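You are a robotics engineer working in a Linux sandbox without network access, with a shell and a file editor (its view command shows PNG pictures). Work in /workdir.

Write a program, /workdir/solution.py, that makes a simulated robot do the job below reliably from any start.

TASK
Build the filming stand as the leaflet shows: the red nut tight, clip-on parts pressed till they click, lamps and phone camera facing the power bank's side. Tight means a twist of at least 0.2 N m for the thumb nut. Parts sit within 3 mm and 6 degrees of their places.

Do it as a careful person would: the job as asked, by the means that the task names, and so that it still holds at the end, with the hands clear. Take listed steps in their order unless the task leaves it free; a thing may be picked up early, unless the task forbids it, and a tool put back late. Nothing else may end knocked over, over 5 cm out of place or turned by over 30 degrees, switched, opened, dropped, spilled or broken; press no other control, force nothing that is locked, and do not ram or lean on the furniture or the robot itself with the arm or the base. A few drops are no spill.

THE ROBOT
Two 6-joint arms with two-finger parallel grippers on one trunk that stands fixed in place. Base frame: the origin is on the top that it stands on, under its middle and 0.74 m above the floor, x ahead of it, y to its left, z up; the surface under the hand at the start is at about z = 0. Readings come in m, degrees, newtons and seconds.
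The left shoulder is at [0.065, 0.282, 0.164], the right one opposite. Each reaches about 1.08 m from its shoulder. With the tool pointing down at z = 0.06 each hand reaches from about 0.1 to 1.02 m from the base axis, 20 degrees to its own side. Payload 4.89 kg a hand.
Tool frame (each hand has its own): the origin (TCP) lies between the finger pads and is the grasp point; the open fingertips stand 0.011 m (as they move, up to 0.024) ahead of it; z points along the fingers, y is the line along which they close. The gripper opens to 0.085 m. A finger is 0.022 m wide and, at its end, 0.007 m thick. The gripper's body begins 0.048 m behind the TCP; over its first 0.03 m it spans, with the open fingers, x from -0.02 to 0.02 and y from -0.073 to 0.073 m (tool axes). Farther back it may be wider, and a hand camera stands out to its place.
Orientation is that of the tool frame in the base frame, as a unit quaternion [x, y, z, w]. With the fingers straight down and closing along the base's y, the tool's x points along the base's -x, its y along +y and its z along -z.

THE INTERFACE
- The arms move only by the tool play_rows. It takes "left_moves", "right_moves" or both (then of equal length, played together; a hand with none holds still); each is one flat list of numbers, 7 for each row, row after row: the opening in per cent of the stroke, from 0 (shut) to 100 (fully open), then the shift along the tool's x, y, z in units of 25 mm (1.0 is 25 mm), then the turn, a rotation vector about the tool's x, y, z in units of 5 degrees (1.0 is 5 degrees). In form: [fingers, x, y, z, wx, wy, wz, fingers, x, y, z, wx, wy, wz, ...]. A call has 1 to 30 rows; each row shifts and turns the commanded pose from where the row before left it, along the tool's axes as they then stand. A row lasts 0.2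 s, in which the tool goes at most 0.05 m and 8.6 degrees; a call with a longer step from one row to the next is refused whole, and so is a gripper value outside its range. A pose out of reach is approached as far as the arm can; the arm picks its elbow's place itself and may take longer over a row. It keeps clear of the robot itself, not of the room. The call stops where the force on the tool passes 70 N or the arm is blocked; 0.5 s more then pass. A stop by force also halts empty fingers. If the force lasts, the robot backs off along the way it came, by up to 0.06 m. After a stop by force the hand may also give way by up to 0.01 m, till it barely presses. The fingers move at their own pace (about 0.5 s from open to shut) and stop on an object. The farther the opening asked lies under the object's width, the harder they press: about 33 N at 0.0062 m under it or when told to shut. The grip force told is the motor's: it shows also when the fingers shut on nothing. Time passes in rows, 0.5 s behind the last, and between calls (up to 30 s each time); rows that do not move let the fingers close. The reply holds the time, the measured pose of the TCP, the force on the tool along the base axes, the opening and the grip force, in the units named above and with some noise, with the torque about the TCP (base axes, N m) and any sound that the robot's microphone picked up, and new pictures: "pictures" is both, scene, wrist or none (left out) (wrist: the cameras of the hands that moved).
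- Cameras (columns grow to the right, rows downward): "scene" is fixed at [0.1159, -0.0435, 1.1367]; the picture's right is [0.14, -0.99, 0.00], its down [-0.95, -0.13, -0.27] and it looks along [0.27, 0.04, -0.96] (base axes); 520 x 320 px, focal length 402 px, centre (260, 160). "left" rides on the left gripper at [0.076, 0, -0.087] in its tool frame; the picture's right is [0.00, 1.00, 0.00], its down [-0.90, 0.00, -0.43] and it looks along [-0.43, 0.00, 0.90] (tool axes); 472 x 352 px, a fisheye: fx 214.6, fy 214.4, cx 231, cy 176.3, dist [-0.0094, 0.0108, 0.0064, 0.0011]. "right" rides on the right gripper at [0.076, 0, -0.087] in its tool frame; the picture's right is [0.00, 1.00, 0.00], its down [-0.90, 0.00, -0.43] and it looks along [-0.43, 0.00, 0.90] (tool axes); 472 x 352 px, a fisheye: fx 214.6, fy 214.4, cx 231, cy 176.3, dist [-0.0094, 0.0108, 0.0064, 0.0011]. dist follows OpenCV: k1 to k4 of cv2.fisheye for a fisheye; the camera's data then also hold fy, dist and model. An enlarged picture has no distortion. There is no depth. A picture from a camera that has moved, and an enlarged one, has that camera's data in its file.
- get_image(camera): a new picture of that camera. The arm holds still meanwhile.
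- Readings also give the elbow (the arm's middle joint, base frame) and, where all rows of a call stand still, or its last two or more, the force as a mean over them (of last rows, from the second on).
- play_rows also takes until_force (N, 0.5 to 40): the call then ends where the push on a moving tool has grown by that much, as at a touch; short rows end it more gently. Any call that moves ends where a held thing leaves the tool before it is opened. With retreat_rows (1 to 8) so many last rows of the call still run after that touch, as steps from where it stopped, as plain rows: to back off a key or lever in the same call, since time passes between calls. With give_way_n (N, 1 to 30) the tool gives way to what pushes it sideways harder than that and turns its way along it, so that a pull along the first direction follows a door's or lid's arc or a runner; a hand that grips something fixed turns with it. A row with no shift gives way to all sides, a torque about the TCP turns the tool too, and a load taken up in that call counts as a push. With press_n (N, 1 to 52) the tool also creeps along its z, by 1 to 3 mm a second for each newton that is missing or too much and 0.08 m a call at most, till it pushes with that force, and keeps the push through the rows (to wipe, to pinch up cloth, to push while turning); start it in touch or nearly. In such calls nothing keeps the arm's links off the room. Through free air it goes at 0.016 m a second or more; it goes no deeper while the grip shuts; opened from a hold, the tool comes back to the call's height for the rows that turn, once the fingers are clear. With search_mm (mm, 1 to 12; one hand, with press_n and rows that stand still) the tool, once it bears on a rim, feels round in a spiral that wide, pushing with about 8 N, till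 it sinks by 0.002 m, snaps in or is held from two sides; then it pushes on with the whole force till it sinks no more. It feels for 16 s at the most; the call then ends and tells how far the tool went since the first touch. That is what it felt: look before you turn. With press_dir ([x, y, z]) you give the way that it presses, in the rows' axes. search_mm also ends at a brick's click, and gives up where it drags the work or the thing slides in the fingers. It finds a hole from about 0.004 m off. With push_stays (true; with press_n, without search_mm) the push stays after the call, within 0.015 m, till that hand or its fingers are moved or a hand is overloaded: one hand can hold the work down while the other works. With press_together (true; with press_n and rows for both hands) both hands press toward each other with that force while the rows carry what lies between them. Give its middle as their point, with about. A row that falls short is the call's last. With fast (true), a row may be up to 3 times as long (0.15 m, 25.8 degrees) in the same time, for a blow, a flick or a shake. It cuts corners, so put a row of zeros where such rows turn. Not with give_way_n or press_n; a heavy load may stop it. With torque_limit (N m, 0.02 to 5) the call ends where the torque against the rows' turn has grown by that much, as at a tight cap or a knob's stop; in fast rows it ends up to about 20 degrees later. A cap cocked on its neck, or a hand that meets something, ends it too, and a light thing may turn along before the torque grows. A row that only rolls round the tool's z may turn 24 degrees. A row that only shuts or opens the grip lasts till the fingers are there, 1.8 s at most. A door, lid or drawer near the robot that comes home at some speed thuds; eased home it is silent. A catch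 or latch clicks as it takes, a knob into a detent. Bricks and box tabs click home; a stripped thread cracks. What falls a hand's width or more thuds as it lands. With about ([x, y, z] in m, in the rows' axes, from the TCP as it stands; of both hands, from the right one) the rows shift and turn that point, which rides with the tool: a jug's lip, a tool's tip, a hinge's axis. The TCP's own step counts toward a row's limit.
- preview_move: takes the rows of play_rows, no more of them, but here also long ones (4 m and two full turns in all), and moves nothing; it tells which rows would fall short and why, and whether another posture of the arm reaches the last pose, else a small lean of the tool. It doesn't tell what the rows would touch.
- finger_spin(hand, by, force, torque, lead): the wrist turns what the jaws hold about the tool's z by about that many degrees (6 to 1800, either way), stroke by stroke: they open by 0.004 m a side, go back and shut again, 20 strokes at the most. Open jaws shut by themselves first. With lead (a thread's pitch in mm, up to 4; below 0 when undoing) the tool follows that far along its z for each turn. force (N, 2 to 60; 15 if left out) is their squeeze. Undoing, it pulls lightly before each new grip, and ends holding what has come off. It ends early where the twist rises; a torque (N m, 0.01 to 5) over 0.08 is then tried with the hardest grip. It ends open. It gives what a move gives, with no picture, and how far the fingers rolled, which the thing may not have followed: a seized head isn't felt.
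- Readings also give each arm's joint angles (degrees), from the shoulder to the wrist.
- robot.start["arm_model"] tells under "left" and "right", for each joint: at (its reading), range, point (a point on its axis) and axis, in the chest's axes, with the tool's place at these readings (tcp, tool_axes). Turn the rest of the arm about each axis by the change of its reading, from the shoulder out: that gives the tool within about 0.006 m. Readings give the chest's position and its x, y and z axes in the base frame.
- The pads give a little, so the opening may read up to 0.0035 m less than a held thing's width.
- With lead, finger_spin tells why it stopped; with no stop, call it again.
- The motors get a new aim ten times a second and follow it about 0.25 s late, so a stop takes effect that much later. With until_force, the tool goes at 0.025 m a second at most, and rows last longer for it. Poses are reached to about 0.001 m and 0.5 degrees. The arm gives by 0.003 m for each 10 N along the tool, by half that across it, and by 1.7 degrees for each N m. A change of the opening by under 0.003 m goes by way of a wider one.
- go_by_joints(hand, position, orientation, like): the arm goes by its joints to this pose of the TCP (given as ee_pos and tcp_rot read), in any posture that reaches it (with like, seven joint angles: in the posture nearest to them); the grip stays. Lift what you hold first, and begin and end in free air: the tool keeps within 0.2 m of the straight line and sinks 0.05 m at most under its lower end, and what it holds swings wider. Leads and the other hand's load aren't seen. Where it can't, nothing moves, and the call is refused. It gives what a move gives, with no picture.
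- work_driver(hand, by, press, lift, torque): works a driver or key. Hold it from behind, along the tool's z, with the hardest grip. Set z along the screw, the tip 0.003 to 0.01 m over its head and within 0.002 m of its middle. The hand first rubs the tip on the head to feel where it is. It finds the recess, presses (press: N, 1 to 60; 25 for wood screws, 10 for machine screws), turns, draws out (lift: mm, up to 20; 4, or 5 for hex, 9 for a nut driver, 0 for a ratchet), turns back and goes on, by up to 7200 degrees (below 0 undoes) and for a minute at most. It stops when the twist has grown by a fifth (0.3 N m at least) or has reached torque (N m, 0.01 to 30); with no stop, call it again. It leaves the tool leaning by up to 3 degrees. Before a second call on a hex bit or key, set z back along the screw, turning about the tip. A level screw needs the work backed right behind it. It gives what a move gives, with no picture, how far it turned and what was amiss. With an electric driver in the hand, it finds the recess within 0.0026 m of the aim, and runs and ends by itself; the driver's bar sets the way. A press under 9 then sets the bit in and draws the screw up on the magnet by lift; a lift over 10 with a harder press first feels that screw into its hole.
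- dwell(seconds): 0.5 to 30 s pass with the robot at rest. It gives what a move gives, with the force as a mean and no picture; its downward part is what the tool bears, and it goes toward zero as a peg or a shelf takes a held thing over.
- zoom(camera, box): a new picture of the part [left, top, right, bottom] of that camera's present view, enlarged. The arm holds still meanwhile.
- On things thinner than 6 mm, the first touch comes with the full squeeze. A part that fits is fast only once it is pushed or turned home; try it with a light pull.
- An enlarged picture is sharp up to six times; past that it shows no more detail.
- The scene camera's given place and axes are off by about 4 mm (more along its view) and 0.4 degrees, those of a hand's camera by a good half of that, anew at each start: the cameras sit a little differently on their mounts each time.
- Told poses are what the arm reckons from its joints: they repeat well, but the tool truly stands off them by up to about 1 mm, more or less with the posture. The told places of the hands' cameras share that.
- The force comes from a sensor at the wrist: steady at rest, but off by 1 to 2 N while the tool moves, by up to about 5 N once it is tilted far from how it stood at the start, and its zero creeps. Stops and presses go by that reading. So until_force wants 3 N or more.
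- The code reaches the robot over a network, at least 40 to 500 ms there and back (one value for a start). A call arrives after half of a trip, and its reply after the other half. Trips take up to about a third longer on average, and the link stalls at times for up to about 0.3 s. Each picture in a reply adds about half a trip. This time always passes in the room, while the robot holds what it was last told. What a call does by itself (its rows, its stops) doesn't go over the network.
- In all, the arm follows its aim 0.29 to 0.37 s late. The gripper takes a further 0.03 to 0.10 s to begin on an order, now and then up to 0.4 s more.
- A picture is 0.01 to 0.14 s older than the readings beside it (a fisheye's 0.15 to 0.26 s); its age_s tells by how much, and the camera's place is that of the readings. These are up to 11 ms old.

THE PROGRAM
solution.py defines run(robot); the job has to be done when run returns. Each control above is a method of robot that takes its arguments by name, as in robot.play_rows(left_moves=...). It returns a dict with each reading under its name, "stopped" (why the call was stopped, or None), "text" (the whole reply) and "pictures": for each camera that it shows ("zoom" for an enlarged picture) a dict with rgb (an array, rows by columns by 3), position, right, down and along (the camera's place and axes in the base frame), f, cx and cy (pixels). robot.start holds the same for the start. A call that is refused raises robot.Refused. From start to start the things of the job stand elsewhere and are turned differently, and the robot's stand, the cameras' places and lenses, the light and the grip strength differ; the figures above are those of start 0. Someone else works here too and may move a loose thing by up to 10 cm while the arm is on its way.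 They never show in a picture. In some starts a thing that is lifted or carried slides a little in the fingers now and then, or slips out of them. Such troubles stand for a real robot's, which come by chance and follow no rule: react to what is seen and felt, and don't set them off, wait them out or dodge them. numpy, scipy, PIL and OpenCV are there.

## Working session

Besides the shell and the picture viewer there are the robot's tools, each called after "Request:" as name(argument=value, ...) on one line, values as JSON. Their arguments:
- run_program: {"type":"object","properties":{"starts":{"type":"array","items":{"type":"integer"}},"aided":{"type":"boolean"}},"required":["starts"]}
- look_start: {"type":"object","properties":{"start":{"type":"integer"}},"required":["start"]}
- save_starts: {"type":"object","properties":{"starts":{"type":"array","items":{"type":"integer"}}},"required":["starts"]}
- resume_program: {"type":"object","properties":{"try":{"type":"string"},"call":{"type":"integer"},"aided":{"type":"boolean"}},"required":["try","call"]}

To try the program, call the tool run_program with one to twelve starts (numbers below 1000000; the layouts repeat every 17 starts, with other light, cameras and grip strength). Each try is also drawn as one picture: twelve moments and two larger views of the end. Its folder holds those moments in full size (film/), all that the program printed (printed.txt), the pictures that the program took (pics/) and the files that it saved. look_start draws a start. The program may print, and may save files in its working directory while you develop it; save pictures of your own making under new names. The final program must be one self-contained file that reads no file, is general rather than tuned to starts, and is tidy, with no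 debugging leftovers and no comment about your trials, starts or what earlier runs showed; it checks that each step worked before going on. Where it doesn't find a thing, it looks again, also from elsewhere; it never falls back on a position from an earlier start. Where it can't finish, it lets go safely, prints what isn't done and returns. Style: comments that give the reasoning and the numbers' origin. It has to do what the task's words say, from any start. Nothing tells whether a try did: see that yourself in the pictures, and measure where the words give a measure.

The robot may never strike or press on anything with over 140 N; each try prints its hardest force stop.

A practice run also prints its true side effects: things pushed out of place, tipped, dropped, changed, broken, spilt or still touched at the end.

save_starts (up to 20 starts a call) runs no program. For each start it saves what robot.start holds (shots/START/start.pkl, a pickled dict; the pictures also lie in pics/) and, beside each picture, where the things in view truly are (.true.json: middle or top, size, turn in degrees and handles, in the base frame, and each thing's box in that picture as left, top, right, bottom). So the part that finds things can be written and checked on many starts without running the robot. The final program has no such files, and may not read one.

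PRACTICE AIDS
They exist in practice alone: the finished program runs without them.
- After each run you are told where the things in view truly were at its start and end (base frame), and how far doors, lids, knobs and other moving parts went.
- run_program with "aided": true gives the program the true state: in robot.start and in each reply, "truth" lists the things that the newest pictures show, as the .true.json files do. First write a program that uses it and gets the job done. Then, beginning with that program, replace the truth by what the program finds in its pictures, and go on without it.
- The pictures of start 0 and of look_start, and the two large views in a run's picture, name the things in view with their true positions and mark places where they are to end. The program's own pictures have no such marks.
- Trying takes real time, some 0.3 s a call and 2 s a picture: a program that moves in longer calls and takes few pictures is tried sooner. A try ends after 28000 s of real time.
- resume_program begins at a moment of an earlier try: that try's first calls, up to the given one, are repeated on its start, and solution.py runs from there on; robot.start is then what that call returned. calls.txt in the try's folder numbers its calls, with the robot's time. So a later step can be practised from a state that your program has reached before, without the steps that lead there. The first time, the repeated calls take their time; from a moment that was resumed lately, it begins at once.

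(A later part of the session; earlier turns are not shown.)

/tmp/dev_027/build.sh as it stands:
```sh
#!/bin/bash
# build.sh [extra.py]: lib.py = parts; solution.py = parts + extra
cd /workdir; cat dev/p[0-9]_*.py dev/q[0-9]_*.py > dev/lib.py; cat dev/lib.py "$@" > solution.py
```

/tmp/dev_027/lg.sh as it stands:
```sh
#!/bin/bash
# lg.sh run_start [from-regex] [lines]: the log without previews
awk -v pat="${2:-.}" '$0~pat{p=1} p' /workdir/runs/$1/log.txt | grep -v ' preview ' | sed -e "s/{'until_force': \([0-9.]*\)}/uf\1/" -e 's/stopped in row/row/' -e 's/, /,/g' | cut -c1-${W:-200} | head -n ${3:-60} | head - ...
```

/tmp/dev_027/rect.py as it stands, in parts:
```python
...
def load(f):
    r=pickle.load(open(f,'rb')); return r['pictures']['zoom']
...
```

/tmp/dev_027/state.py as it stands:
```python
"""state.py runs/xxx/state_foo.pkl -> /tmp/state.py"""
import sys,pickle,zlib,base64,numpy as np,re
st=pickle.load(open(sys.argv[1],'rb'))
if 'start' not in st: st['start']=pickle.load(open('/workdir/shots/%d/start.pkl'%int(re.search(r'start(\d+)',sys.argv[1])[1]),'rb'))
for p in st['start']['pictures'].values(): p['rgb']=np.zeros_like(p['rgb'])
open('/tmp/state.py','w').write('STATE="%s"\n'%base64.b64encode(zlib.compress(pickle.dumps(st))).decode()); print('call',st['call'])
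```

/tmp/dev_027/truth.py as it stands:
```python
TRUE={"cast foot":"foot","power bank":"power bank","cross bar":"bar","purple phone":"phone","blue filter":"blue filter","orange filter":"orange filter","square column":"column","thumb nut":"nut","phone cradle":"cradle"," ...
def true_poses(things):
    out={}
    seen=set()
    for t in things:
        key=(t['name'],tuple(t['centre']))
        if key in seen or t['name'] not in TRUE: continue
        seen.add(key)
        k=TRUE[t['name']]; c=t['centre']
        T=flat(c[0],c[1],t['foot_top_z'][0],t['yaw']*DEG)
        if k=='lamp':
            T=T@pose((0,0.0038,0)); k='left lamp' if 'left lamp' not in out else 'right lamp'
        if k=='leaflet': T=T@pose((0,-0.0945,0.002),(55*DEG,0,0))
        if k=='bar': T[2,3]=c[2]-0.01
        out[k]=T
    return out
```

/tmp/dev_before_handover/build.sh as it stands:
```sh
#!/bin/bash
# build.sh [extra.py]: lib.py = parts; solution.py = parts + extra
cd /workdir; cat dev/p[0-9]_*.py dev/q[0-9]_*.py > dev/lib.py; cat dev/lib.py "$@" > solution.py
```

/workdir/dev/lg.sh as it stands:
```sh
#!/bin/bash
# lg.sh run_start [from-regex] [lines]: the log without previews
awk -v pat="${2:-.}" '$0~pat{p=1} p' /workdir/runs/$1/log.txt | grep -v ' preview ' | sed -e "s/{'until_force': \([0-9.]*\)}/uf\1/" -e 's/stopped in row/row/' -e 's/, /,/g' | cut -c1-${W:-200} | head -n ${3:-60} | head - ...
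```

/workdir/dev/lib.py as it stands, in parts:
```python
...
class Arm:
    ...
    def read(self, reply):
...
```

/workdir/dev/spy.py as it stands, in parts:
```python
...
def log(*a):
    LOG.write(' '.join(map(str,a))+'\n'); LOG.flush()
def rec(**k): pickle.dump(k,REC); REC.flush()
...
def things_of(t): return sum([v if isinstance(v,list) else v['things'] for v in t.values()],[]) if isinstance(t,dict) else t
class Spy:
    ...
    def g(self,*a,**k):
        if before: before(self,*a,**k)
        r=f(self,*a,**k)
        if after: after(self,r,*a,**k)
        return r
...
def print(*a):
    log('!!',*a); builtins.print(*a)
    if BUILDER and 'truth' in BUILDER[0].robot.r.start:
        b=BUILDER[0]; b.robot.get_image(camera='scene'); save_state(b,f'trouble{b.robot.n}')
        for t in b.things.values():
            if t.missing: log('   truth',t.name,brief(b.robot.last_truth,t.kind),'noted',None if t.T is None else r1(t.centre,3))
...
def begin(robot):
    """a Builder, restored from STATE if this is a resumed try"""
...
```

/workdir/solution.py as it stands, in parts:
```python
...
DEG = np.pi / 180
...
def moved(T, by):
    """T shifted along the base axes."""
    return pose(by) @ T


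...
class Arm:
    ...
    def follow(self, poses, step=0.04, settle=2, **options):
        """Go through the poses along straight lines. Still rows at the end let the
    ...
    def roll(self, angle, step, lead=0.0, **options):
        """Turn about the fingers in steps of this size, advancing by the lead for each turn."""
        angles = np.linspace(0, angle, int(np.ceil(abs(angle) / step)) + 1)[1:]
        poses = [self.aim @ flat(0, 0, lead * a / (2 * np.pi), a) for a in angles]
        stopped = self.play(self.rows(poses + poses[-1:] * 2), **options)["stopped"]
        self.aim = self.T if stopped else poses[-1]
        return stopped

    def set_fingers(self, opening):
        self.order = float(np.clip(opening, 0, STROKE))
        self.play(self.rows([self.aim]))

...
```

```bash
cd /workdir; cat dev/p6_arm.py
```

```text
# ----------------------------------------------------------------------------
# Moving one arm
# ----------------------------------------------------------------------------

class Arm:
    """One arm: its readings, what it holds, and its moves."""

    def __init__(self, robot, hand, sounds):
        self.robot, self.hand, self.sounds = robot, hand, sounds
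        self.linkage = Linkage(robot.start, hand)
        self.order = STROKE    # the commanded opening
        self.load = None       # the Thing in the fingers
        self.hold = None       # its pose in the tool frame
        self.width = 0.0       # the opening at which it was gripped
        self.tries = 0         # how many more tries at mounting it this grip is given
        self.trail = []        # the poses of its last route
        self.read(robot.start)
        self.aim = self.T      # the commanded pose, as far as it is known

    def read(self, reply):
        self.reply = reply
        self.T = pose(reply[self.hand + "_ee_pos"],
                      Rotation.from_quat(reply[self.hand + "_tcp_rot"]).as_rotvec())
        self.opening = reply[self.hand + "_opening"]
        self.force = np.array(reply.get(self.hand + "_mean force", reply[self.hand + "_wrist_force"]))
        self.q = np.delete(reply[self.hand + "_joint angles"], 2) * DEG
        self.twist = np.array(reply[self.hand + "_torque"]) @ -self.T[:3, 2]  # against a turn about the fingers
        self.sounds += str(reply.get("heard", "")).replace(",", " ").split()
        if self.load:
            self.load.T = self.T @ self.hold

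    def rows(self, poses):
        """Rows that lead from the commanded pose through these poses."""
        rows, at = [], self.aim
        for T in poses:
            step = inv(at) @ T
            rows.append([100 * self.order / STROKE, *step[:3, 3] / 0.025, *turn_of(step) / (5 * DEG)])
            at = T
        return rows

    def play(self, rows, **options):
        moves = {self.hand + "_moves": [float(v) for row in rows for v in row]}
        self.read(self.robot.play_rows(**moves, **options))
        self.check_load()
        return self.reply

    def check_load(self):
        """Once a part slips, the fingers go on shutting: all the way, or till they catch a thinner piece of it."""
        if self.load and ("left the" in (self.reply["stopped"] or "") or self.opening < max(self.width - 0.004, 0.4 * self.width)):
            thing, self.load = self.load, None
            self.play(self.rows([self.aim] * 5))
            self.aim = self.T
            if self.opening > 1.5 * MM:
                self.load, self.width, self.tries = thing, self.opening, 0
                raise Trouble(f"the {thing.name} slid, and hangs by {self.width / MM:.0f} mm between the fingers")
            thing.missing = True
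            raise Trouble(f"the {thing.name} slipped out of the fingers")

    def follow(self, poses, step=0.04, settle=2, **options):
        """Go through the poses along straight lines. Still rows at the end let the
        arm, which lags by 0.3 s, come to rest. Returns why it stopped, if it did."""
        path, at = [], self.aim
        for T in poses:
            distance, angle = apart(at, T)
            count = max(1, int(np.ceil(max(distance / step, angle / (8 * DEG)))))
            path += [between(at, T, k / count) for k in range(1, count + 1)]
            at = T
        far = apart(self.aim, at)[0] > 0.02 or len(path) > 5
        path += [at] * settle
        while path:
            # The arm lags, so a call that ends in mid-path would leave a wrong reading.
            stopped = self.play(self.rows(path[:30]), **options)["stopped"]
            self.aim, path = path[:30][-1], path[30:]
            if stopped:
                self.aim = self.T
                return stopped
        if far:
            self.come_to_rest()
            self.aim = self.T
        return None

    def come_to_rest(self):
        """Wait till the arm, which creeps up to its aim for a second or so, stands still."""
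        for _ in range(4):
            before = self.T
            self.play(self.rows([self.aim]))
            if apart(before, self.T)[0] < 0.3 * MM:
                return

    def go(self, poses, step=0.04, settle=2, **options):
        """A move through free air, which has to arrive."""
        stopped = self.follow(poses, step, settle, **options)
        distance, angle = apart(self.T, poses[-1])
        if stopped or distance > 0.008 or angle > 4 * DEG:
            self.aim = self.T
            raise Trouble(f"the {self.hand} arm fell short by {distance / MM:.0f} mm ({stopped})")

    def home_in(self, goal, point, tolerance):
        """Bring a point of the tool frame over its place at the goal. The joints
        stick on steps under 1 mm, so each correction goes by way of a small hop."""
        self.go([goal], step=0.01, settle=1)
        for _ in range(6):
            error = apply(goal, point) - apply(self.T, point)
            if np.hypot(*error[:2]) < tolerance:
                return
            target = moved(self.aim, 0.6 * error)
            self.follow([moved(target, (0.0015, 0.0015, 0.003)), target], settle=2)

    def push(self, depth, force):
        """Sink by up to this depth, till the force grows by so much; the push then
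        eases off. At 5 mm a second, the arm's lag adds no more than 5 N to it."""
        return self.follow([raised(self.aim, -depth)], step=MM, until_force=force)

    def roll(self, angle, step, lead=0.0, **options):
        """Turn about the fingers in steps of this size, advancing by the lead for each turn."""
        angles = np.linspace(0, angle, int(np.ceil(abs(angle) / step)) + 1)[1:]
        poses = [self.aim @ flat(0, 0, lead * a / (2 * np.pi), a) for a in angles]
        stopped = self.play(self.rows(poses + poses[-1:] * 2), **options)["stopped"]
        self.aim = self.T if stopped else poses[-1]
        return stopped

    def set_fingers(self, opening):
        self.order = float(np.clip(opening, 0, STROKE))
        self.play(self.rows([self.aim]))

    def snag(self, poses):
        """What the robot itself says of a path (30 rows at most): None if it can
        follow it, or else how many rows before the end it falls short, and why."""
        picks = np.unique(np.linspace(0, len(poses) - 1, 30).round().astype(int))
        moves = [float(v) for row in self.rows([poses[k] for k in picks]) for v in row]
        text = self.robot.preview_move(**{self.hand + "_moves": moves})["text"]
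        row = re.search(r"row (\d+):", text)
        return (len(picks) - int(row[1] if row else 0), text) if "fall short" in text else None


# ----------------------------------------------------------------------------
# Keeping clear: of the things, the table, the post and the other arm
# ----------------------------------------------------------------------------

LINK_GAP = 0.008    # kept round the links, whose outline is known to about 5 mm
TRAVEL_GAP = 0.018  # kept round the gripper and its load in transit, where corners are cut
ARM_GAP = 0.015     # kept between the arms
CARRY = 0.016       # a row's step with a load: at 0.08 m a second, nothing is flung if it slips
# How many balls stand for each link: base, shoulder, upper arm, elbow, forearm, three of the wrist
BALLS = (4, 4, 12, 4, 13, 6, 5, 5)
LINK_OF_BALL = np.repeat(np.arange(len(BALLS)), BALLS)
SHARE_OF_BALL = np.concatenate([np.linspace(0, 1, n) for n in BALLS])[:, None]


def ball_gap(a, b):
    """The least gap between two sets of balls (rows of x, y, z, radius)."""
    return (cdist(a[:, :3], b[:, :3]) - a[:, 3:] - b[:, 3]).min()


class Posture:
    """An arm with its tool at a pose: balls along the links, and points on the
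    gripper and on its load. q is None where the pose is out of reach."""

    def __init__(self, arm, T, opening, load=None, hold=None, q=None):
        self.T = T
        self.q = arm.linkage.joints(T) if q is None else q
        if self.q is None:
            return
        _, ends, radii = arm.linkage.forward(self.q)
        ends = ends[LINK_OF_BALL]
        self.links = np.column_stack([ends[:, 0] + SHARE_OF_BALL * (ends[:, 1] - ends[:, 0]), radii[LINK_OF_BALL]])
        self.hand = apply(T, gripper(round(opening / MM))[1])
        self.cargo = apply(T @ hold, load.skin) if load else np.zeros((0, 3))
        points = np.vstack([self.hand[::7], self.cargo[::7]])
        self.tool = np.column_stack([points, np.full(len(points), 0.006)])
        self.balls = np.vstack([self.links, self.tool])
        # The gap between the arm's two ends
        self.own_gap = ball_gap(np.vstack([self.links[LINK_OF_BALL > 4], self.tool]), self.links[LINK_OF_BALL < 3])


def shape_gap(shape, T, points, radii=0.0, within=0.05):
    """The least gap between a shape and points or balls; no more than 'within' is told."""
    local = apply(inv(T), points)
    radii = np.broadcast_to(radii, len(points))
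    near = (np.abs(local - shape.centre) - (shape.high - shape.centre)).max(1) - radii < within
    return min(within, (shape.distance(local[near]) - radii[near]).min()) if near.any() else within


class Room:
    """Both arms and all things, and ways for an arm to go between them."""

    def __init__(self, robot):
        self.robot = robot
        self.sounds = []  # all that was heard, in its order
        self.arms = {hand: Arm(robot, hand, self.sounds) for hand in HANDS}
        self.things = {name: Thing(name) for name in NAMES}
        # The shoulders hang low enough to sweep the column over, so they swing no
        # farther out than they stood until it has been looked for.
        self.least_swing = {arm: arm.q[0] - 2 * DEG for arm in self.arms.values()}

    def other(self, arm):
        return self.arms["left" if arm.hand == "right" else "right"]

    def around(self, *skip):
        """(shape, pose) of each thing whose place is known, but for these."""
        return [(t.shape, t.T) for t in self.things.values() if not t.missing and t not in skip]

    def standing(self, *skip):
        return self.around(*skip, *(arm.load for arm in self.arms.values()))

    def family(self, thing):
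        """A thing and all that is mounted on it."""
        family = [thing]
        for name in STEPS:
            if self.things[name].host in family:
                family.append(self.things[name])
        return family

    @staticmethod
    def base(thing):
        """The bar or the foot, whichever a mounted part moves with; a loose thing is its own base."""
        while thing.host and thing.name != "bar":
            thing = thing.host
        return thing

    def whole(self, thing):
        """A thing and all that is mounted on it, as one."""
        whole = Thing(*(member.name for member in self.family(thing)))
        whole.T = thing.T
        return whole

    def shift(self, thing, T):
        """Note a thing's new pose; what is mounted on it goes with it."""
        for member in self.family(thing)[1:]:
            member.T = T @ inv(thing.T) @ member.T
        thing.T, thing.missing = T, False

    def posture(self, arm, T=None):
        """The arm as it stands, or with its tool at T."""
        opening = arm.width if arm.load else max(arm.opening, arm.order)
        if T is None:
            return Posture(arm, arm.T, opening, arm.load, arm.hold, arm.q)
        return Posture(arm, T, opening, arm.load, arm.hold)

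    def gap(self, arm, posture, things):
        """The gap round the gripper and its load; negative where they or
        a link would touch anything but the other arm's moving links."""
        if posture.q is None or posture.q[0] < self.least_swing.get(arm, -np.pi):
            return -1.0
        links = posture.links
        moving, reach = links[LINK_OF_BALL > 0], posture.balls
        base = self.other(arm).linkage.base
        other_base = np.array([[base[0], base[1], z, 0.066] for z in (0, 0.06, 0.12, 0.18)])
        # The wall stands behind the leaflet, and other furniture beyond the table's ends.
        if (min(posture.own_gap, ball_gap(reach, other_base), (moving[:, 2] - moving[:, 3]).min()) < LINK_GAP
                or ball_gap(posture.tool, links[LINK_OF_BALL == 4]) < 0
                or (reach[:, 0] + reach[:, 3]).max() > 0.76 or (abs(reach[:, 1]) + reach[:, 3]).max() > 0.78):
            return -1.0
        points = np.vstack([posture.hand, posture.cargo])
        least = min(0.05, points[:, 2].min() + 0.7 * MM)  # the pads may graze the table
        # The shoulder touches things about 2 cm before its housing seems to.
        radii = moving[:, 3] + 0.022 * (LINK_OF_BALL[LINK_OF_BALL > 0] == 1)
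        for shape, T in things + POST:
            to = apply(T, shape.centre)
            if (np.linalg.norm(moving[:, :3] - to, axis=1) - radii).min() < shape.reach + LINK_GAP:
                need = LINK_GAP if shape.high[2] + T[2, 3] > 0.085 else 0.0
                left = shape_gap(shape, T, moving[:, :3], radii, LINK_GAP)
                # An arm that stands closer than that already may still move away.
                if left < need and left < shape_gap(shape, T, self.posture(arm).links[LINK_OF_BALL > 0, :3], radii) - MM:
                    return -1.0
            if np.linalg.norm(to - posture.T[:3, 3]) < shape.reach + 0.25:
                least = min(least, shape_gap(shape, T, points, within=least))
                if least <= 0:
                    return -1.0
        return least

    def sweep(self, arm, start, end):
        """Poses from start to end with the joints turning evenly, which keeps them
        within their ranges and bows the path round the arm's base."""
        a, b = arm.linkage.joints(start), arm.linkage.joints(end)
        if a is None or b is None:
            return None
        count = int(max(apart(start, end)[0] / 0.03, np.abs(b - a).max() / (7 * DEG))) + 1
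        poses = []
        for s in np.linspace(0, 1, count + 1):
            T = arm.linkage.forward(a + s * (b - a))[0]
            T[2, 3] = (1 - s) * start[2, 3] + s * end[2, 3]
            poses.append(T)
        return poses

    def allows(self, arm, T):
        """Whether the robot's own guard, which keeps the hand 1 to 4 cm off the arm's
        base and the post, lets the tool come down to a pose, with 4 mm to spare."""
        posture = self.posture(arm, T)
        if posture.q is None:
            return False
        post = min(shape_gap(shape, at, posture.balls[:, :3], posture.balls[:, 3]) for shape, at in POST)
        bases = [np.array([[*other.linkage.base, 0.066]]) for other in self.arms.values()]
        if min(posture.own_gap, post, ball_gap(posture.tool, np.vstack(bases))) > 0.045:
            return True
        near = T @ pose((0, 0, -0.1))
        across = self.sweep(arm, arm.T, raised(near, max(0, 0.35 - near[2, 3]))) or []
        towards = arm.linkage.base if posture.own_gap < post else np.zeros(3)
        path = across[::3] + across[-1:] + [near, T, moved(T, 0.004 * unit((towards - T[:3, 3]) * (1, 1, 0)))]
        return "robot's body" not in str(arm.snag(path))

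    def routes(self, arm, goal):
        """Clear paths to the goal, each with the poses at which it was checked. First come those that go up,
        across and down, the lowest first; then those that begin by the way the arm came; then roundabout ones."""
        start, things, dice = arm.T, self.standing(), np.random.default_rng(1)
        ends = [self.posture(arm), self.posture(arm, goal)]
        if self.gap(arm, ends[1], things) < 0.5 * MM:
            return
        # Someone may have moved a loose part, so an empty hand passes over the height
        # of all of them. A load is kept low, where it can't come to harm.
        floor = 0.022 + max([0.07] + [self.things[name].shape.high[2] for name in STEPS if not self.things[name].host])
        lows = [p.T[2, 3] + (0.03 if arm.load else floor) - np.vstack([p.hand, p.cargo])[:, 2].min() for p in ends]
        if apart(start, goal)[0] < 0.04:
            lows = [min(start[2, 3], goal[2, 3])] * 2

        def climb(T, height, slant=0):
            """Straight up or, by the slant's share, back along the fingers."""
            way = (0, 0, 1 - slant) - slant * T[:3, 2]
            rise = max(height - T[2, 3], 0)
            return [moved(T, way * dz / max(way[2], 0.4)) for dz in np.linspace(0, rise, int(rise / 0.025) + 2)[1:]]

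        def clear(poses, need):
            return all(self.gap(arm, self.posture(arm, T), things) >= need for T in poses)

        def candidates():
            for height in np.arange(max(lows), 0.56, 0.03):
                yield climb(start, height), [], climb(goal, height)
            if arm.trail and apart(arm.trail[-1], start)[0] < 0.1:
                for rise, count in itertools.product((0, 0.03, 0.06), range(8, len(arm.trail) + 7, 7)):
                    back = [raised(T, rise) for T in arm.trail[::-1][:count]]
                    yield back, [], climb(goal, back[-1][2, 3])
            for k in range(120):
                roll = np.interp(dice.random(), (0, 1), (ends[0].q[5], ends[1].q[5]))
                via = self.pose_by_base(arm, *dice.uniform((0, 0.25, 0.2), (70 * DEG, 0.55, 0.5)), roll)
                # From under the bar, the way out is sideways.
                aside = [moved(start, shift) for shift in np.linspace(0, (*dice.normal(0, 0.04, 2), 0), 5)[:1 + k % 2 * 4]]
                up, down = (climb(T, low + dice.exponential(0.08), dice.integers(3) / 2) for T, low in zip((aside[-1], goal), lows))
                yield aside[1:] + up, [via] * (k % 3 > 0), down

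        for up, vias, down in candidates():
            down = down[::-1] + [goal]
            if not (clear(up[-1:] + down[:1], TRAVEL_GAP) and clear(up + down, 0.5 * MM)):
                continue
            stops = up[-1:] + vias + down[:1]
            legs = [self.sweep(arm, a, b) for a, b in zip(stops, stops[1:])]
            if None in legs:
                continue
            across = sum(legs, [])
            if clear(across[::2], TRAVEL_GAP):
                # A repeated pose is a still row, which keeps the corner from being cut.
                yield up + up[-1:] + across[1:] + down[:1] + [goal], up + across + down

    @staticmethod
    def pose_by_base(arm, swing, out, height, roll):
        """The tool pointing down, with the arm swung inwards and its wrist rolled so far."""
        link = arm.linkage
        local = apply(flat(0, 0, 0, swing), (out, link.offset, 0)) * link.mirror
        return tool_down((*(link.base + local)[:2], height), (swing - roll) * link.mirror[1])

    def parks(self, arm, balls):
        """Poses at which the arm is out of the way of these balls, the roomiest first."""
        roll, things, found = np.clip(arm.q[5], -160 * DEG, 160 * DEG), self.standing(), []
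        for height, out, swing in itertools.product((0.45, 0.65), (0.4, 0.26), (-20, 0, -45, 20, 45, 70)):
            posture = self.posture(arm, self.pose_by_base(arm, swing * DEG, out, height, roll))
            if self.gap(arm, posture, things) > TRAVEL_GAP:
                found.append((min(ball_gap(posture.balls, balls), 0.07), posture.T))
        return [T for gap, T in sorted(found, key=lambda pair: -pair[0]) if gap > ARM_GAP + 0.01]

    def has_room(self, arm, postures):
        """Whether the other arm could stand clear of these postures."""
        other, balls = self.other(arm), np.vstack([p.balls for p in postures])
        return ball_gap(self.posture(other).balls, balls) > ARM_GAP + 0.01 or bool(self.parks(other, balls))

    def make_way(self, arm, poses, need=ARM_GAP):
        """Park the other arm, unless it holds something, if it is in the way of the tool at these poses."""
        other, postures = self.other(arm), [self.posture(arm, T) for T in poses]
        balls = np.vstack([p.balls for p in postures if p.q is not None])
        if ball_gap(self.posture(other).balls, balls) > need:
            return True
        return not other.load and self.park(other, balls, 8)

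    def passes(self, arm, poses):
        """Whether the tool at these poses keeps clear of the other arm as that stands."""
        balls = self.posture(self.other(arm)).balls
        return all(p.q is None or ball_gap(p.balls, balls) > ARM_GAP for p in (self.posture(arm, T) for T in poses))

    def travel(self, arm, goal, then=()):
        """Take the tool to the goal. 'then' holds the poses that come after it,
        for which the other arm has to make way as well."""
        then = list(then)
        for retreat in (False, True) if all(self.allows(arm, T) for T in [goal] + then[-1:]) else ():
            # Where the arms block each other, this one first draws back to its own side.
            if retreat and not self.park(arm):
                break
            for k, (path, checked) in zip(range(30), self.routes(arm, goal)):
                poses = checked[::2] + [goal] + then
                if not (self.make_way(arm, poses) if k in (0, 6) else self.passes(arm, poses)):
                    continue
                snag = arm.snag(path + then)
                if not snag:
                    self.descend(arm, path)
                    arm.trail = checked
                    return
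                if snag[0] <= len(then) and "robot's body" in snag[1]:  # No other route to that goal would help.
                    raise NoWay(f"the robot's body is too near {np.round(goal[:3, 3], 2)} for the {arm.hand} arm")
        raise NoWay(f"the {arm.hand} arm finds no clear way to {np.round(goal[:3, 3], 2)}")

    @staticmethod
    def descend(arm, path):
        """Follow a route. A load comes down the last 8 cm gently, in case the stand has been moved."""
        if not arm.load:
            return arm.go(path, step=0.045)
        drop = max(apart(*path[-2:])[0], 0.08)
        arm.go(path[:-1] + [between(path[-1], path[-2], 0.08 / drop)], step=CARRY, settle=1)
        arm.go(path[-1:], step=0.005, until_force=10)

    def park(self, arm, avoid=np.zeros((0, 4)), most=100):
        """Take the arm up and away from the other one and from these balls; False if there is no way."""
        for park in self.parks(arm, np.vstack([self.posture(self.other(arm)).balls, avoid]))[:4]:
            for path, checked in itertools.islice(self.routes(arm, park), most):
                if self.passes(arm, checked) and not arm.snag(path):
                    arm.go(path, step=CARRY if arm.load else 0.045)
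                    return True
        return False
```

```bash
cd /workdir; for s in 85 86 87 88 89 90 92; do echo "--- $s"; grep -v ' preview \|look[0-9]\|  spot.*True.*truth' runs/028_start$s/log.txt | sed -e 's/#[0-9]* t[0-9]* [lr] .*\(\[.snap.*\|\[.pop.*\)/\1/' | grep -v '^   #' | sed -e 's/ off .*//; s/ firm.*//; s/ call [0-9]*//;s/  */ /g' | tr '\n' ';' | cut -c1-1500 ; echo; done | head -c 12000
```

```text
--- 85
 spot bar rest [[0.09, 0.21]] 20v False yaw 0 lean 0 *** WRONG 999 mm 0 deg;== power bank 238s clicks 0; picked power bank left tilt 0/0; inserted: left -0.3;== column 367s clicks 0; picked column left tilt 0/0; ['snap']; inserted: left 0.0;== bar 472s clicks 1; picked bar left tilt 0/0; inserted: left -0.0;== nut 614s clicks 1; picked nut right tilt 0/0;!! Trying again: the nut slipped out of the fingers.; truth nut [([0.234, -0.036, 0.006], 26.0, 'tilt', 0, [0.0, 0.011])] noted [0.235, -0.037, 0.114]; picked nut right tilt 0/0; inserted: left 6.5; ['pop']; ['snap']; twist 0.27 342;== cradle 1066s clicks 1; picked cradle right tilt 0/0; ['snap']; inserted: left 0.0;== microphone 1173s clicks 2; picked microphone right tilt 0/0; ['snap']; inserted: left 0.0;== left lamp 1296s clicks 3; picked left lamp left tilt 0/0; ['snap']; inserted: left 0.0;== right lamp 1422s clicks 4; picked right lamp right tilt 0/0; ['snap']; inserted: left 0.0;== windshield 1536s clicks 5; picked windshield left tilt 0/0; ['snap']; inserted: left 0.0;== blue filter 1677s clicks 6; picked blue filter left tilt 0/0; inserted: left 4.8;== orange filter 1859s clicks 6; picked orange filter left tilt 0/0; inserted: left -0.9;== phone 2056s clicks 6; picked phone left tilt 0/0; inserted: left -0.4;!! The stand is built.;END 784 2169s clicks 6;

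--- 86
 spot bar rest [[0.08, 0.18]] 20v False yaw 0 lean 0 *** WRONG 999 mm 0 deg;== power bank 231s clicks 0; picked power bank right tilt 0/0; inserted: left 0.9;== column 364s clicks 0; picked column left tilt 0/0; ['snap']; inserted: left 0.0;== bar 476s clicks 1; picked bar right tilt 0/0; inserted: left 0.8;== nut 643s clicks 1; picked nut right tilt 0/0; inserted: left 7.1; ['pop']; ['snap']; twist 0.26 298;== cradle 945s clicks 1; picked cradle left tilt 0/0; ['snap']; inserted: left 0.0;== microphone 1052s clicks 2; picked microphone right tilt 0/0; ['snap']; inserted: left 0.0;== left lamp 1157s clicks 3; picked left lamp right tilt 0/0; ['pop']; ['snap']; inserted: left -11.9; press column 474; ['snap'];== right lamp 1494s clicks 4; picked right lamp right tilt 0/0; ['snap']; ['pop']; inserted: left 0.0; press column 565; ['snap'];== windshield 1686s clicks 5; picked windshield left tilt 0/0; ['snap']; inserted: left 0.0;== blue filter 1853s clicks 6; picked blue filter left tilt 0/0; inserted: left -0.7;== orange filter 2031s clicks 6; picked orange filter left tilt 0/0; inserted: left -1.3;== phone 2195s clicks 6; picked phone left tilt 0/0; inserted: left -0.5;!! The stand is built.;END 828 2336s clicks 6;

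--- 87
== power bank 256s clicks 0; picked power bank right tilt 15/15; inserted: left 0.1;== column 382s clicks 0; picked column left tilt 0/0;!! Trying again: the column slipped out of the fingers.; truth column [([0.54, 0.239, 0.064], 162.0, 'tilt', 0, [0.0, 0.128])] noted [0.537, 0.242, 0.095]; picked column left tilt 0/1; ['snap']; inserted: left 0.0;== bar 623s clicks 1; picked bar right tilt 0/3; inserted: left 0.6;== nut 774s clicks 1; picked nut right tilt 0/0; inserted: left 6.8; ['pop']; ['snap']; ['pop']; ['snap']; ['pop']; ['snap']; twist 0.27 340;== cradle 1088s clicks 1; picked cradle right tilt 0/0; ['snap']; inserted: left 0.0;== microphone 1212s clicks 2; picked microphone left tilt 15/15; ['snap']; inserted: left 0.0;== left lamp 1355s clicks 3; picked left lamp right tilt 0/0; ['snap']; inserted: left 0.0;== right lamp 1462s clicks 4; picked right lamp right tilt 0/0; ['snap, pop']; inserted: left 0.0; press column 541; ['snap'];== windshield 1616s clicks 5; picked windshield left tilt 0/0; inserted: left -12.3; press column 641;!! Trying again: the left arm fell short by 3 mm (stopped in row 10 (left hand): the force on the tool changed by as much as was asked; the commanded pose now lies on the row's line, as far along as the tool got).; press column 647;!! Trying again: the left arm fell short by 4 mm (stopped in row 9 (left hand): the force on the tool changed by as much as was asked; the commanded pose now lies on the row's line, as far along as the tool got

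--- 88
 spot left lamp [[0.98, 0.44]] 20v True [0.168, -0.278, 0.033] yaw -63 lean 0 *** WRONG 2 mm -6 deg;== power bank 259s clicks 0; picked power bank right tilt 0/0;!! Trying again: the power bank slipped out of the fingers.; truth power bank [([0.236, 0.256, 0.011], -16.0, 'tilt', 0, [0.0, 0.022])] noted [0.255, 0.191, 0.072]; picked power bank right tilt 150/30 pinch #111 w44.1 F[-1.1, -0.7, -1.7]; put down False 114; hand over... 114; picked power bank left tilt 30/68; handed True 141; inserted: left 0.5;== column 625s clicks 0; picked column left tilt 0/1; ['snap']; inserted: left 0.0;== bar 730s clicks 1; picked bar right tilt 0/2; inserted: left 0.5;== nut 885s clicks 1; picked nut left tilt 0/0; inserted: left 5.9; ['pop']; ['snap']; ['pop']; ['snap']; twist 0.28 376;== cradle 1218s clicks 1; picked cradle left tilt 15/15; ['snap']; inserted: left 0.0;== microphone 1335s clicks 2; picked microphone right tilt 0/0; ['snap']; inserted: left 0.0;== left lamp 1455s clicks 3; picked left lamp left tilt 0/0; ['snap']; inserted: left 0.0;== right lamp 1570s clicks 4; picked right lamp right tilt 0/0; ['snap']; inserted: left 0.0;== windshield 1703s clicks 5; picked windshield right tilt 0/0; ['snap']; inserted: left 0.0;== blue filter 1837s clicks 6; picked blue filter left tilt 0/0; inserted: left -0.7;== orange filter 2016s clicks 6; picked orange filter left tilt 0/0; inserted: left -2.0;== phone 2160s clicks 6; picked phone left tilt 0/0; inserted: left -0.9;!! The stand is 

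--- 89
== power bank 256s clicks 0; picked power bank right tilt 0/0; inserted: left 0.8;== column 385s clicks 0; picked column left tilt 0/0; ['snap']; inserted: left 0.0;== bar 511s clicks 1; picked bar right tilt 0/13; inserted: left 0.6;== nut 690s clicks 1; picked nut left tilt 0/0; inserted: left 7.6; ['pop']; ['snap']; ['pop']; ['snap']; twist 0.26 294;== cradle 1025s clicks 1; picked cradle right tilt 45/45; ['snap']; ['pop']; inserted: left 0.0; press column 362; ['snap'];== microphone 1225s clicks 2; picked microphone right tilt 0/0; ['snap']; inserted: left 0.0;== left lamp 1349s clicks 3;!! Trying again: the left lamp is no longer where it was.; truth left lamp [([0.145, -0.043, 0.033], 84.0, 'tilt', 0, [0.0, 0.066]), ([0.329, -0.308, 0.033], -14.0, 'tilt', 0, [0.0, 0.066])] noted [0.313, -0.226, 0.033]; picked left lamp right tilt 0/0; ['snap']; inserted: left 0.0;== right lamp 1575s clicks 4; picked right lamp left tilt 0/0; ['snap']; inserted: left 0.0;== windshield 1724s clicks 5; picked windshield right tilt 0/0; ['snap']; inserted: left 0.0;== blue filter 1879s clicks 6; picked blue filter left tilt 0/0; inserted: left -0.0;== orange filter 2055s clicks 6; picked orange filter left tilt 0/0; inserted: left -0.7;== phone 2223s clicks 6; picked phone left tilt 0/0; inserted: left 0.3;!! The stand is built.;END 780 2372s clicks 6;

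--- 90
 spot bar rest [[-0.0, -0.0]] 20v False yaw 0 lean 0 *** WRONG 999 mm 0 deg;== power bank 257s clicks 0; picked power bank left tilt 0/0;!! Trying again: the power bank and its place can't be made out.; truth foot [([0.285, 0.007, 0.02], -100.0, 'tilt', 0, [0.0, 0.04])] noted [0.348, 0.03, 0.021]; inserted: left 2.1;== column 812s clicks 0; picked column left tilt 0/0; ['snap']; inserted: left 0.0; picked nut right tilt 0/0; put down True 318;== bar 1013s clicks 1; picked bar right tilt 0/7; inserted: left -1.3;== nut 1197s clicks 1; picked nut right tilt 0/0;!! Trying again: the nut slipped out of the fingers.; truth nut [([0.314, 0.002, 0.147], 91.0, 'tilt', 0, [0.142, 0.153])] noted [0.313, 0.002, 0.174]; picked nut left tilt 0/0; inserted: left 7.7; ['pop']; ['snap']; twist 0.25 520;== cradle 1665s clicks 1; picked cradle left tilt 0/0; ['snap']; inserted: left 0.0;== microphone 1796s clicks 2; picked microphone right tilt 0/0; ['snap']; inserted: left 0.0;== left lamp 1921s clicks 3; picked left lamp left tilt 0/0; ['snap']; inserted: left 0.0;== right lamp 2058s clicks 4; picked right lamp right tilt 0/0; ['snap']; inserted: left 0.0;== windshield 2178s clicks 5; picked windshield right tilt 0/0; ['snap']; inserted: left 0.0;== blue filter 2289s clicks 6; picked blue filter left tilt 0/0; inserted: left -1.4;== orange filter 2468s clicks 6; picked orange filter left tilt 0/0; inserted: left -1.7;== phone 2625s clicks 6; picked phone left tilt 0/0; inserted: left -0.6;!!

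--- 92
== power bank 269s clicks 0; picked power bank left tilt 0/1; inserted: left 3.1;== column 424s clicks 0; picked column left tilt 0/0; ['snap']; inserted: left 0.0;== bar 559s clicks 1; picked bar right tilt 0/0; inserted: left 1.0;== nut 731s clicks 1; picked nut right tilt 0/0; inserted: left 6.4; ['pop']; ['snap']; twist 0.23 331;== cradle 1141s clicks 1; picked cradle right tilt 0/0; ['snap']; inserted: left 0.0;== microphone 1251s clicks 2; picked microphone right tilt 15/15; ['snap']; inserted: left 0.0;== left lamp 1383s clicks 3; picked left lamp right tilt 15/15; ['snap, pop']; inserted: left 0.0; press column 473; ['snap'];== right lamp 1557s clicks 4; picked right lamp right tilt 0/0; ['snap']; inserted: left 0.0;== windshield 1710s clicks 5; picked windshield right tilt 15/15; ['snap']; inserted: left 0.0;== blue filter 1886s clicks 6; picked blue filter left tilt 0/0; inserted: left -0.6;== orange filter 2067s clicks 6; picked orange filter left tilt 0/0; inserted: left 2.2;== phone 2259s clicks 6; picked phone left tilt 0/0; inserted: left -0.7;!! The stand is built.;END 795 2419s clicks 6;
```

```bash
cd /workdir; export OMP_NUM_THREADS=1 OPENBLAS_NUM_THREADS=1; cat > dev/mv.py <<'E'
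"""mv.py run a b: the moves between two call numbers"""
import sys,pickle,numpy as np
f=open(f'/workdir/runs/{sys.argv[1]}/rec.pkl','rb')
while True:
    try: m=pickle.load(f)
    except Exception: break
    if m['kind']=='move' and int(sys.argv[2])<=m['n']<=int(sys.argv[3]):
        print(m['n'],m['hand'][0],'p',np.round(np.array(m['pos'])*1000,1).tolist(),'F',np.round(m['F'],1).tolist(),'M',np.round(m['M'],2).tolist(),'w',round(m['w']*1000,1),len(m['rows'] or [])//7,m['opts'] or '',(m['stopped'] or '')[:28],m['heard'] or '')
E
W=160 dev/lg.sh 028_start86 '== left lamp' 18; python3 dev/mv.py 028_start86 432 476 | sed 's/, /,/g'| cut -c1-130;  W=160 dev/lg.sh 028_start92 '== power' 10;
```

```text
== left lamp call 392 1157s clicks 3
  look31 left lamp: [-1.4,-1.6,0.1] [0.0,0.0,-0.2] score 0.84 sup 0.79 seen 0.95 f1190
  picked left lamp right tilt 0/0 firm #403 w54.0 F[-0.8,-0.8,0.1]
  look32 left lamp held: True [0.5,-0.0,0.2] [-0.0,0.0,0.0] score 0.65 sup 0.63 seen 0.81 fit 2/11
  look33 bar+: [-0.4,1.7,-0.2] [0.1,0.0,-0.0] score 0.75 sup 0.71 seen 0.53 f1184
   #428 t749 r uf3.5 p[287.0,94.1,195.8] F[-1.2,-1.0,-0.7] M[0.15,-0.17,0.0] w54.0  ['pop']
   #441 t769 r  p[287.7,95.6,190.8] F[-0.9,1.6,3.4] M[0.22,-0.09,-0.03] w54.0  ['snap']
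  inserted: left -11.9 off [2.9,8.1,-11.5] [-0.5,-0.1,0.0]
  press column 474
   #491 t852 r  p[249.5,-23.1,171.3] F[-1.6,-2.0,4.1] M[0.17,-0.13,0.09] w0.0  ['snap']
  look34 bar+: [0.0,-0.0,-0.0] [-0.1,-0.0,0.0] score 0.72 sup 0.68 seen 0.01 f620
  look35 left lamp: [0.0,0.0,0.0] [0.0,0.0,0.0] score 0.00 sup 0.00 seen 0.00 f620
  look36 bar+: [-0.6,-1.5,-1.3] [0.2,0.1,-0.7] score 0.77 sup 0.74 seen 0.59 f645
  look37 left lamp: [-0.2,0.2,-0.1] [0.1,0.1,0.5] score 0.81 sup 0.83 seen 1.00 f645
  look38 left lamp: [-0.2,0.2,-0.0] [0.1,0.1,0.5] score 0.81 sup 0.82 seen 1.00 f645
  look39 left lamp: [-0.1,-0.2,5.2] [-0.7,0.0,0.6] score 0.42 sup 0.18 seen 1.00 f645
== right lamp call 511 1494s clicks 4
  look40 right lamp: [0.5,1.3,0.3] [0.0,0.0,-0.6] score 0.87 sup 0.85 seen 0.95 f1188
432 r p [287.1,94.2,194.4] F [-1.1,-1.0,-0.7] M [0.14,-0.15,0.0] w 54.0 4   
433 r p [286.8,94.1,193.7] F [-1.1,-1.0,-0.7] M [0.14,-0.14,0.02] w 54.0 4   
434 r p [286.9,94.3,193.2] F [-0.7,-0.5,-0.1] M [0.14,-0.14,-0.01] w 54.0 4   
435 r p [286.9,94.3,193.2] F [-0.8,-0.8,-0.3] M [0.19,-0.16,0.0] w 54.0 4   
436 r p [287.2,94.7,192.9] F [-0.6,0.1,0.7] M [0.21,-0.16,0.0] w 54.0 4   
437 r p [287.2,94.7,192.9] F [-0.6,0.2,0.7] M [0.19,-0.14,0.0] w 54.0 4   
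438 r p [287.2,95.0,192.4] F [-0.6,0.7,1.4] M [0.22,-0.19,0.0] w 54.0 4   
439 r p [287.5,95.0,191.7] F [-0.7,1.2,1.9] M [0.22,-0.17,0.0] w 54.0 4   
440 r p [287.6,95.0,191.7] F [-0.7,1.6,2.3] M [0.25,-0.16,-0.01] w 54.0 4   
441 r p [287.7,95.6,190.8] F [-0.9,1.6,3.4] M [0.22,-0.09,-0.03] w 54.0 4   snap
442 r p [287.7,95.6,190.8] F [-0.6,1.7,3.5] M [0.18,-0.14,-0.03] w 54.0 4   
443 r p [287.7,96.1,190.4] F [-0.5,1.8,4.5] M [0.12,-0.06,-0.02] w 54.0 4   
444 r p [287.9,96.4,190.2] F [-0.8,1.4,4.7] M [-0.23,0.04,-0.07] w 54.0 4   
445 r p [287.5,96.8,189.9] F [-0.6,1.5,5.2] M [-0.36,0.06,-0.02] w 54.0 4   
446 r p [287.9,97.5,189.3] F [-0.2,2.1,6.9] M [-0.41,0.1,-0.04] w 54.0 4   
447 r p [287.9,97.5,189.2] F [-0.0,2.6,6.2] M [-0.13,0.0,-0.01] w 54.0 4   
448 r p [288.4,98.0,188.5] F [-0.2,2.1,7.0] M [-0.41,0.17,-0.04] w 54.0 4   
449 r p [288.4,98.0,188.4] F [-0.1,2.5,6.4] M [0.26,-0.17,0.04] w 54.0 4   
450 r p [288.6,98.8,187.8] F [-0.5,2.0,6.9] M [-0.19,0.03,-0.01] w 54.0 4   
451 r p [288.3,99.1,187.6] F [0.0,2.5,8.0] M [0.13,-0.27,0.07] w 54.4 4   
452 r p [288.6,99.6,187.0] F [-0.6,1.4,7.2] M [-0.27,0.09,-0.02] w 54.4 4   
453 r p [288.3,99.7,186.9] F [-0.2,1.8,7.8] M [0.22,-0.29,0.05] w 54.4 4   
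454 r p [288.7,100.0,186.5] F [-0.7,0.8,7.4] M [0.21,-0.29,0.06] w 54.4 4   
455 r p [288.9,100.2,186.4] F [-0.5,1.3,8.7] M [0.18,-0.15,0.03] w 54.4 4   
456 r p [289.3,100.6,185.9] F [-1.0,0.6,9.3] M [-0.23,0.02,0.0] w 54.4 4   
457 r p [289.1,100.8,185.7] F [-0.3,1.4,9.7] M [-0.19,0.0,0.01] w 54.4 4   
458 r p [289.1,101.0,185.3] F [-1.0,1.2,10.0] M [-0.56,0.14,-0.02] w 54.4 4   
459 r p [289.1,101.0,185.3] F [-0.4,1.3,10.1] M [-0.45,0.05,0.01] w 54.4 4   
460 r p [289.5,101.5,184.5] F [-1.4,0.8,11.2] M [-0.11,-0.03,0.0] w 54.4 4   
461 r p [288.9,102.1,184.4] F [-0.4,0.2,11.2] M [0.04,-0.17,0.04] w 54.4 4   
462 r p [289.5,101.9,183.8] F [-1.2,0.2,11.6] M [-0.42,0.09,-0.03] w 54.8 4   
463 r p [289.3,101.9,183.8] F [-1.0,0.4,11.7] M [-0.56,0.05,0.01] w 54.8 4   
464 r p [289.3,101.7,183.6] F [-0.8,0.8,11.9] M [-0.28,0.01,-0.02] w 54.4 4   
465 r p [289.6,102.6,183.0] F [-1.2,-0.9,12.8] M [-0.81,0.18,0.0] w 54.8 4   
466 r p [289.6,102.7,182.8] F [-1.2,-0.7,12.4] M [-0.13,-0.12,0.02] w 54.8 4   
467 r p [289.6,102.6,182.7] F [-0.8,0.8,13.9] M [-0.32,0.04,-0.01] w 54.8 4   
468 r p [289.6,102.6,182.5] F [-0.6,0.5,13.6] M [-0.64,0.16,-0.02] w 54.8 4   
469 r p [289.5,102.7,182.2] F [-0.7,0.8,14.7] M [-0.1,-0.13,0.01] w 54.8 4   
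470 r p [289.6,103.0,181.8] F [-0.8,1.1,15.7] M [-0.14,-0.09,0.02] w 54.8 4   
471 r p [289.4,102.7,182.2] F [-1.3,-2.2,8.6] M [-0.14,-0.11,0.01] w 54.8 3   
472 r p [289.1,101.6,182.8] F [-1.5,-1.6,0.4] M [0.18,-0.17,-0.02] w 66.8 1   
473 r p [288.5,103.2,249.0] F [-1.2,-1.3,-0.3] M [0.22,-0.18,-0.02] w 66.8 7   
474 r p [288.6,103.2,249.0] F [-1.2,-1.1,-0.5] M [0.14,-0.14,-0.02] w 66.8 1   
475 r p [288.6,103.2,249.0] F [-1.3,-1.1,-0.5] M [0.13,-0.19,-0.02] w 0.0 1   
== power bank call 40 269s clicks 0
  look0 power bank: [-1.3,0.6,0.1] [0.0,0.0,0.0] score 0.89 sup 0.75 seen 0.88 f855
  picked power bank left tilt 0/1 firm #52 w43.9 F[-0.1,0.2,1.1]
  look1 power bank held: True [0.1,-0.1,-0.3] [-0.0,0.1,-0.0] score 0.91 sup 0.80 seen 0.76 fit 1/10
  look2 foot: [0.9,1.1,-0.2] [0.0,0.0,-0.1] score 0.72 sup 0.66 seen 0.61 f1007
   #71 t125 l uf3.5 p[228.8,-16.0,51.2] F[-0.8,-0.6,0.7] M[0.1,-0.13,0.01] w43.9 row 4: touch 
  inserted: left 3.1 off [0.2,-0.4,3.2] [0.1,-0.4,0.1]
  look3 foot+: [-1.4,-0.3,-0.1] [0.0,0.0,-0.1] score 0.59 sup 0.52 seen 0.90 f708
  look4 power bank: [-0.2,-0.3,0.6] [1.0,-0.2,-0.2] score 0.65 sup 0.60 seen 0.80 f708
  look5 power bank: [-0.3,-0.4,0.6] [0.9,-0.2,-0.2] score 0.66 sup 0.60 seen 0.84 f708
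```

```bash
cd /workdir; export OMP_NUM_THREADS=1 OPENBLAS_NUM_THREADS=1; cat > /tmp/a.py <<'E'
import sys,pickle,re,numpy as np
from scipy.spatial.transform import Rotation as Ro
for run in sys.argv[1:]:
    txt=open(f'/workdir/runs/{run}/log.txt').read(); m=re.search(r'twist ([\d.]+) (\d+)',txt)
    if not m: continue
    n=int(m[2]); f=open(f'/workdir/runs/{run}/rec.pkl','rb'); out=[]
    while True:
        try: r=pickle.load(f)
        except Exception: break
        if r['kind']=='move' and n-48<=r['n']<=n:
            out.append((f"{r['M'][2]:.2f}"[0 if r['M'][2]<0 else 1:])+('o' if r['w']>0.029 else '')+('!'+r['heard'] if r['heard'] else '')+('S' if r['stopped'] else ''))
    print(run,m[1],' '.join(out))
E
python3 /tmp/a.py 028_start92 028_start90 028_start85 028_start88 028_start86; grep -h grip runs/028_start92/printed.txt | head -3; python3 - <<'E'
import pickle
for s in (85,86,87,88,89,90,92):
    f=open(f'/workdir/runs/028_start{s}/rec.pkl','rb'); g=set()
    while True:
        try: r=pickle.load(f)
        except Exception: break
        if r['kind']=='view':
            for h,a in r['arms'].items(): g.add(round(a[h+'_grip_force']))
    print(s,sorted(g))
E
```

```text
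028_start92 0.23 .00 -0.01 -0.01o .00o .00o .00 .01 .00o -0.03o -0.01o .01 -0.08S -0.02o -0.02o -0.02o -0.03 .10 .09 .11 .00!pop .16 .15 .14 .13 .11 .10 .09 .07 .05 -0.01 .06 .09 .14 .19 .21 .15 .16 .16 .16 .15 .15 .11 .10 .08 .06 .05 -0.01 -0.03!snapS -0.01o
028_start90 0.25 -0.04 -0.03o -0.03o -0.03o -0.02 -0.05 -0.02o -0.03o -0.04o -0.03 -0.04 -0.02o -0.03o -0.01o -0.02 -0.04 -0.01o -0.01o .00o -0.01 .01 -0.03o -0.01o -0.02o .00 -0.10S -0.02o -0.01o -0.02o -0.02 .04 .07 .08 .10 .18 .04!pop .14 .18 .21 .19 .13!snap .17 .10 .11 .17 .23 -0.21 -0.02S -0.02o
028_start85 0.27 .03 .01o .03o -0.01o -0.01 .04 .04o .02o .02o .02 -0.01 .03o .01o .03o .02 .05 .03o .02o .02o .01 .04 .02o .01o .03o .03 -0.07S .01o .05o .03o .03 .08 .11 .13 .11 .10 .06 .10 .12 .16 .02!pop .20 .20 .23 .27 .26 .30 .02 .00!snapS -0.01o
028_start88 0.28 -0.03 -0.04 -0.03 -0.01 -0.01o -0.02o .01o .00 .00 -0.01o .00o -0.01o -0.01 -0.01 .00o .01o -0.01o -0.04 .02 -0.01o .00o .00o .01 .02 .01o .00o .02o -0.01 .01 .01o .00o -0.01o -0.01 .01 -0.01o .01o .01o .02 -0.26!popS .02o .01o -0.01o -0.02!snap .00!pop .13 .27 .00 -0.01!snapS -0.01o
028_start86 0.26 -0.01 .03 -0.02o .00o -0.02o -0.01 -0.02 -0.02o -0.02o -0.02o .00 .02 -0.01o -0.01o -0.01o -0.01 .02 -0.01o -0.02o -0.01o .00 .00 -0.01o -0.01o -0.01o -0.01 -0.02 -0.02o -0.01o -0.02o -0.01 .00 -0.02o -0.01o .00o .00 -0.07S -0.01o -0.01o -0.01o -0.01 .15 .18!pop .21 .22 .25 -0.02 .02!snapS .00o
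85 [0, 32, 34, 35, 40]
86 [0, 19, 20, 21, 24, 25]
87 [0, 31, 32, 34, 35, 42, 43]
88 [0, 35, 38, 39, 43, 44]
89 [0, 28, 29, 33, 34]
90 [0, 36, 39, 40, 44, 45]
92 [0, 16, 17, 21, 22]
```

```bash
cd /workdir; export OMP_NUM_THREADS=1 OPENBLAS_NUM_THREADS=1; cp -r dev /tmp/dev_028; python3 dev/mv.py 028_start92 292 299 | cut -c1-150; python3 dev/state.py runs/028_start92/state_nut.pkl; cat > dev/x_twist.py <<'E'
def run(robot):
    b=begin(robot); robot=b.robot; arm=b.room.arms['right']; arm.load=None; arm.order=0
    def yaws():
        t=things_of(robot.get_image(camera='right')['truth']); d={x['name']:x['yaw'] for x in t}
        return f"nut {d.get('thumb nut')} bar {d.get('cross bar')} col {d.get('square column')}"
    def anew():
        arm.set_fingers(0.032); lee=np.array(arm.reply["right joints allow a turn about the tool's z of"])*DEG
        arm.roll(min(lee.max()-200*DEG,-DEG),23*DEG); arm.follow([moved(arm.aim,place-arm.T[:3,3])],settle=2); z=arm.twist; arm.set_fingers(0); return z
    place=arm.T[:3,3].copy()
    try:
        log('start',yaws()); z=anew(); log('gripped',yaws(),arm.reply['right_grip_force'])
        for k in range(8):
            tw=[]
            for j in range(3): arm.roll(2*DEG,2*DEG); tw.append(round(arm.twist-z,2))
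            log(k,tw,yaws(),arm.reply.get('heard'))
        for step,lim in ((4,0.25),(8,0.25),(14,0.25),(14,0.25),(14,0.3),(23,0.3),(23,0.35),(23,0.4)):
            z=anew(); q=arm.q[5]; s=arm.roll(76*DEG,step*DEG,torque_limit=lim)
            log(step,lim,bool(s),'rolled',round((arm.q[5]-q)/DEG),'twist',round(arm.twist-z,2),yaws(),arm.reply.get('heard'))
        z=anew()
        for k in range(6):
            tw=[]
            for j in range(3): arm.roll(-2*DEG,2*DEG); tw.append(round(arm.twist-z,2))
            log('undo',tw,yaws(),arm.reply.get('heard'))
    except Exception: log(traceback.format_exc())
E
dev/build.sh /tmp/state.py dev/truth.py dev/spy.py dev/x_twist.py; python3 -m py_compile solution.py
```

```text
292 r p [211.5, -79.6, 163.5] F [-0.1, 0.3, -0.3] M [-0.04, -0.01, -0.01] w 32.4 3   
293 r p [211.8, -79.7, 163.6] F [-0.7, 0.8, -0.1] M [-0.02, 0.04, 0.01] w 26.8 1   
294 r p [211.4, -80.0, 163.1] F [-0.6, 0.6, -0.2] M [-0.04, 0.04, -0.08] w 26.8 25 {'torque_limit': 0.08} stopped in row 10 (right han 
295 r p [211.5, -80.0, 163.1] F [0.2, 0.2, -0.1] M [-0.02, 0.03, -0.02] w 31.9 1   
296 r p [211.4, -79.9, 163.0] F [0.3, 0.3, -0.2] M [-0.08, 0.05, -0.02] w 31.9 3   
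297 r p [211.9, -79.1, 163.0] F [0.2, 0.5, -0.2] M [-0.06, 0.05, -0.02] w 31.9 3   
298 r p [211.5, -79.1, 163.1] F [-1.7, 0.5, 0.4] M [-0.05, 0.01, -0.03] w 26.8 1   
299 r p [211.6, -79.2, 163.1] F [-3.6, 1.9, 0.1] M [-0.03, 0.05, 0.1] w 26.8 3   
call 217
```

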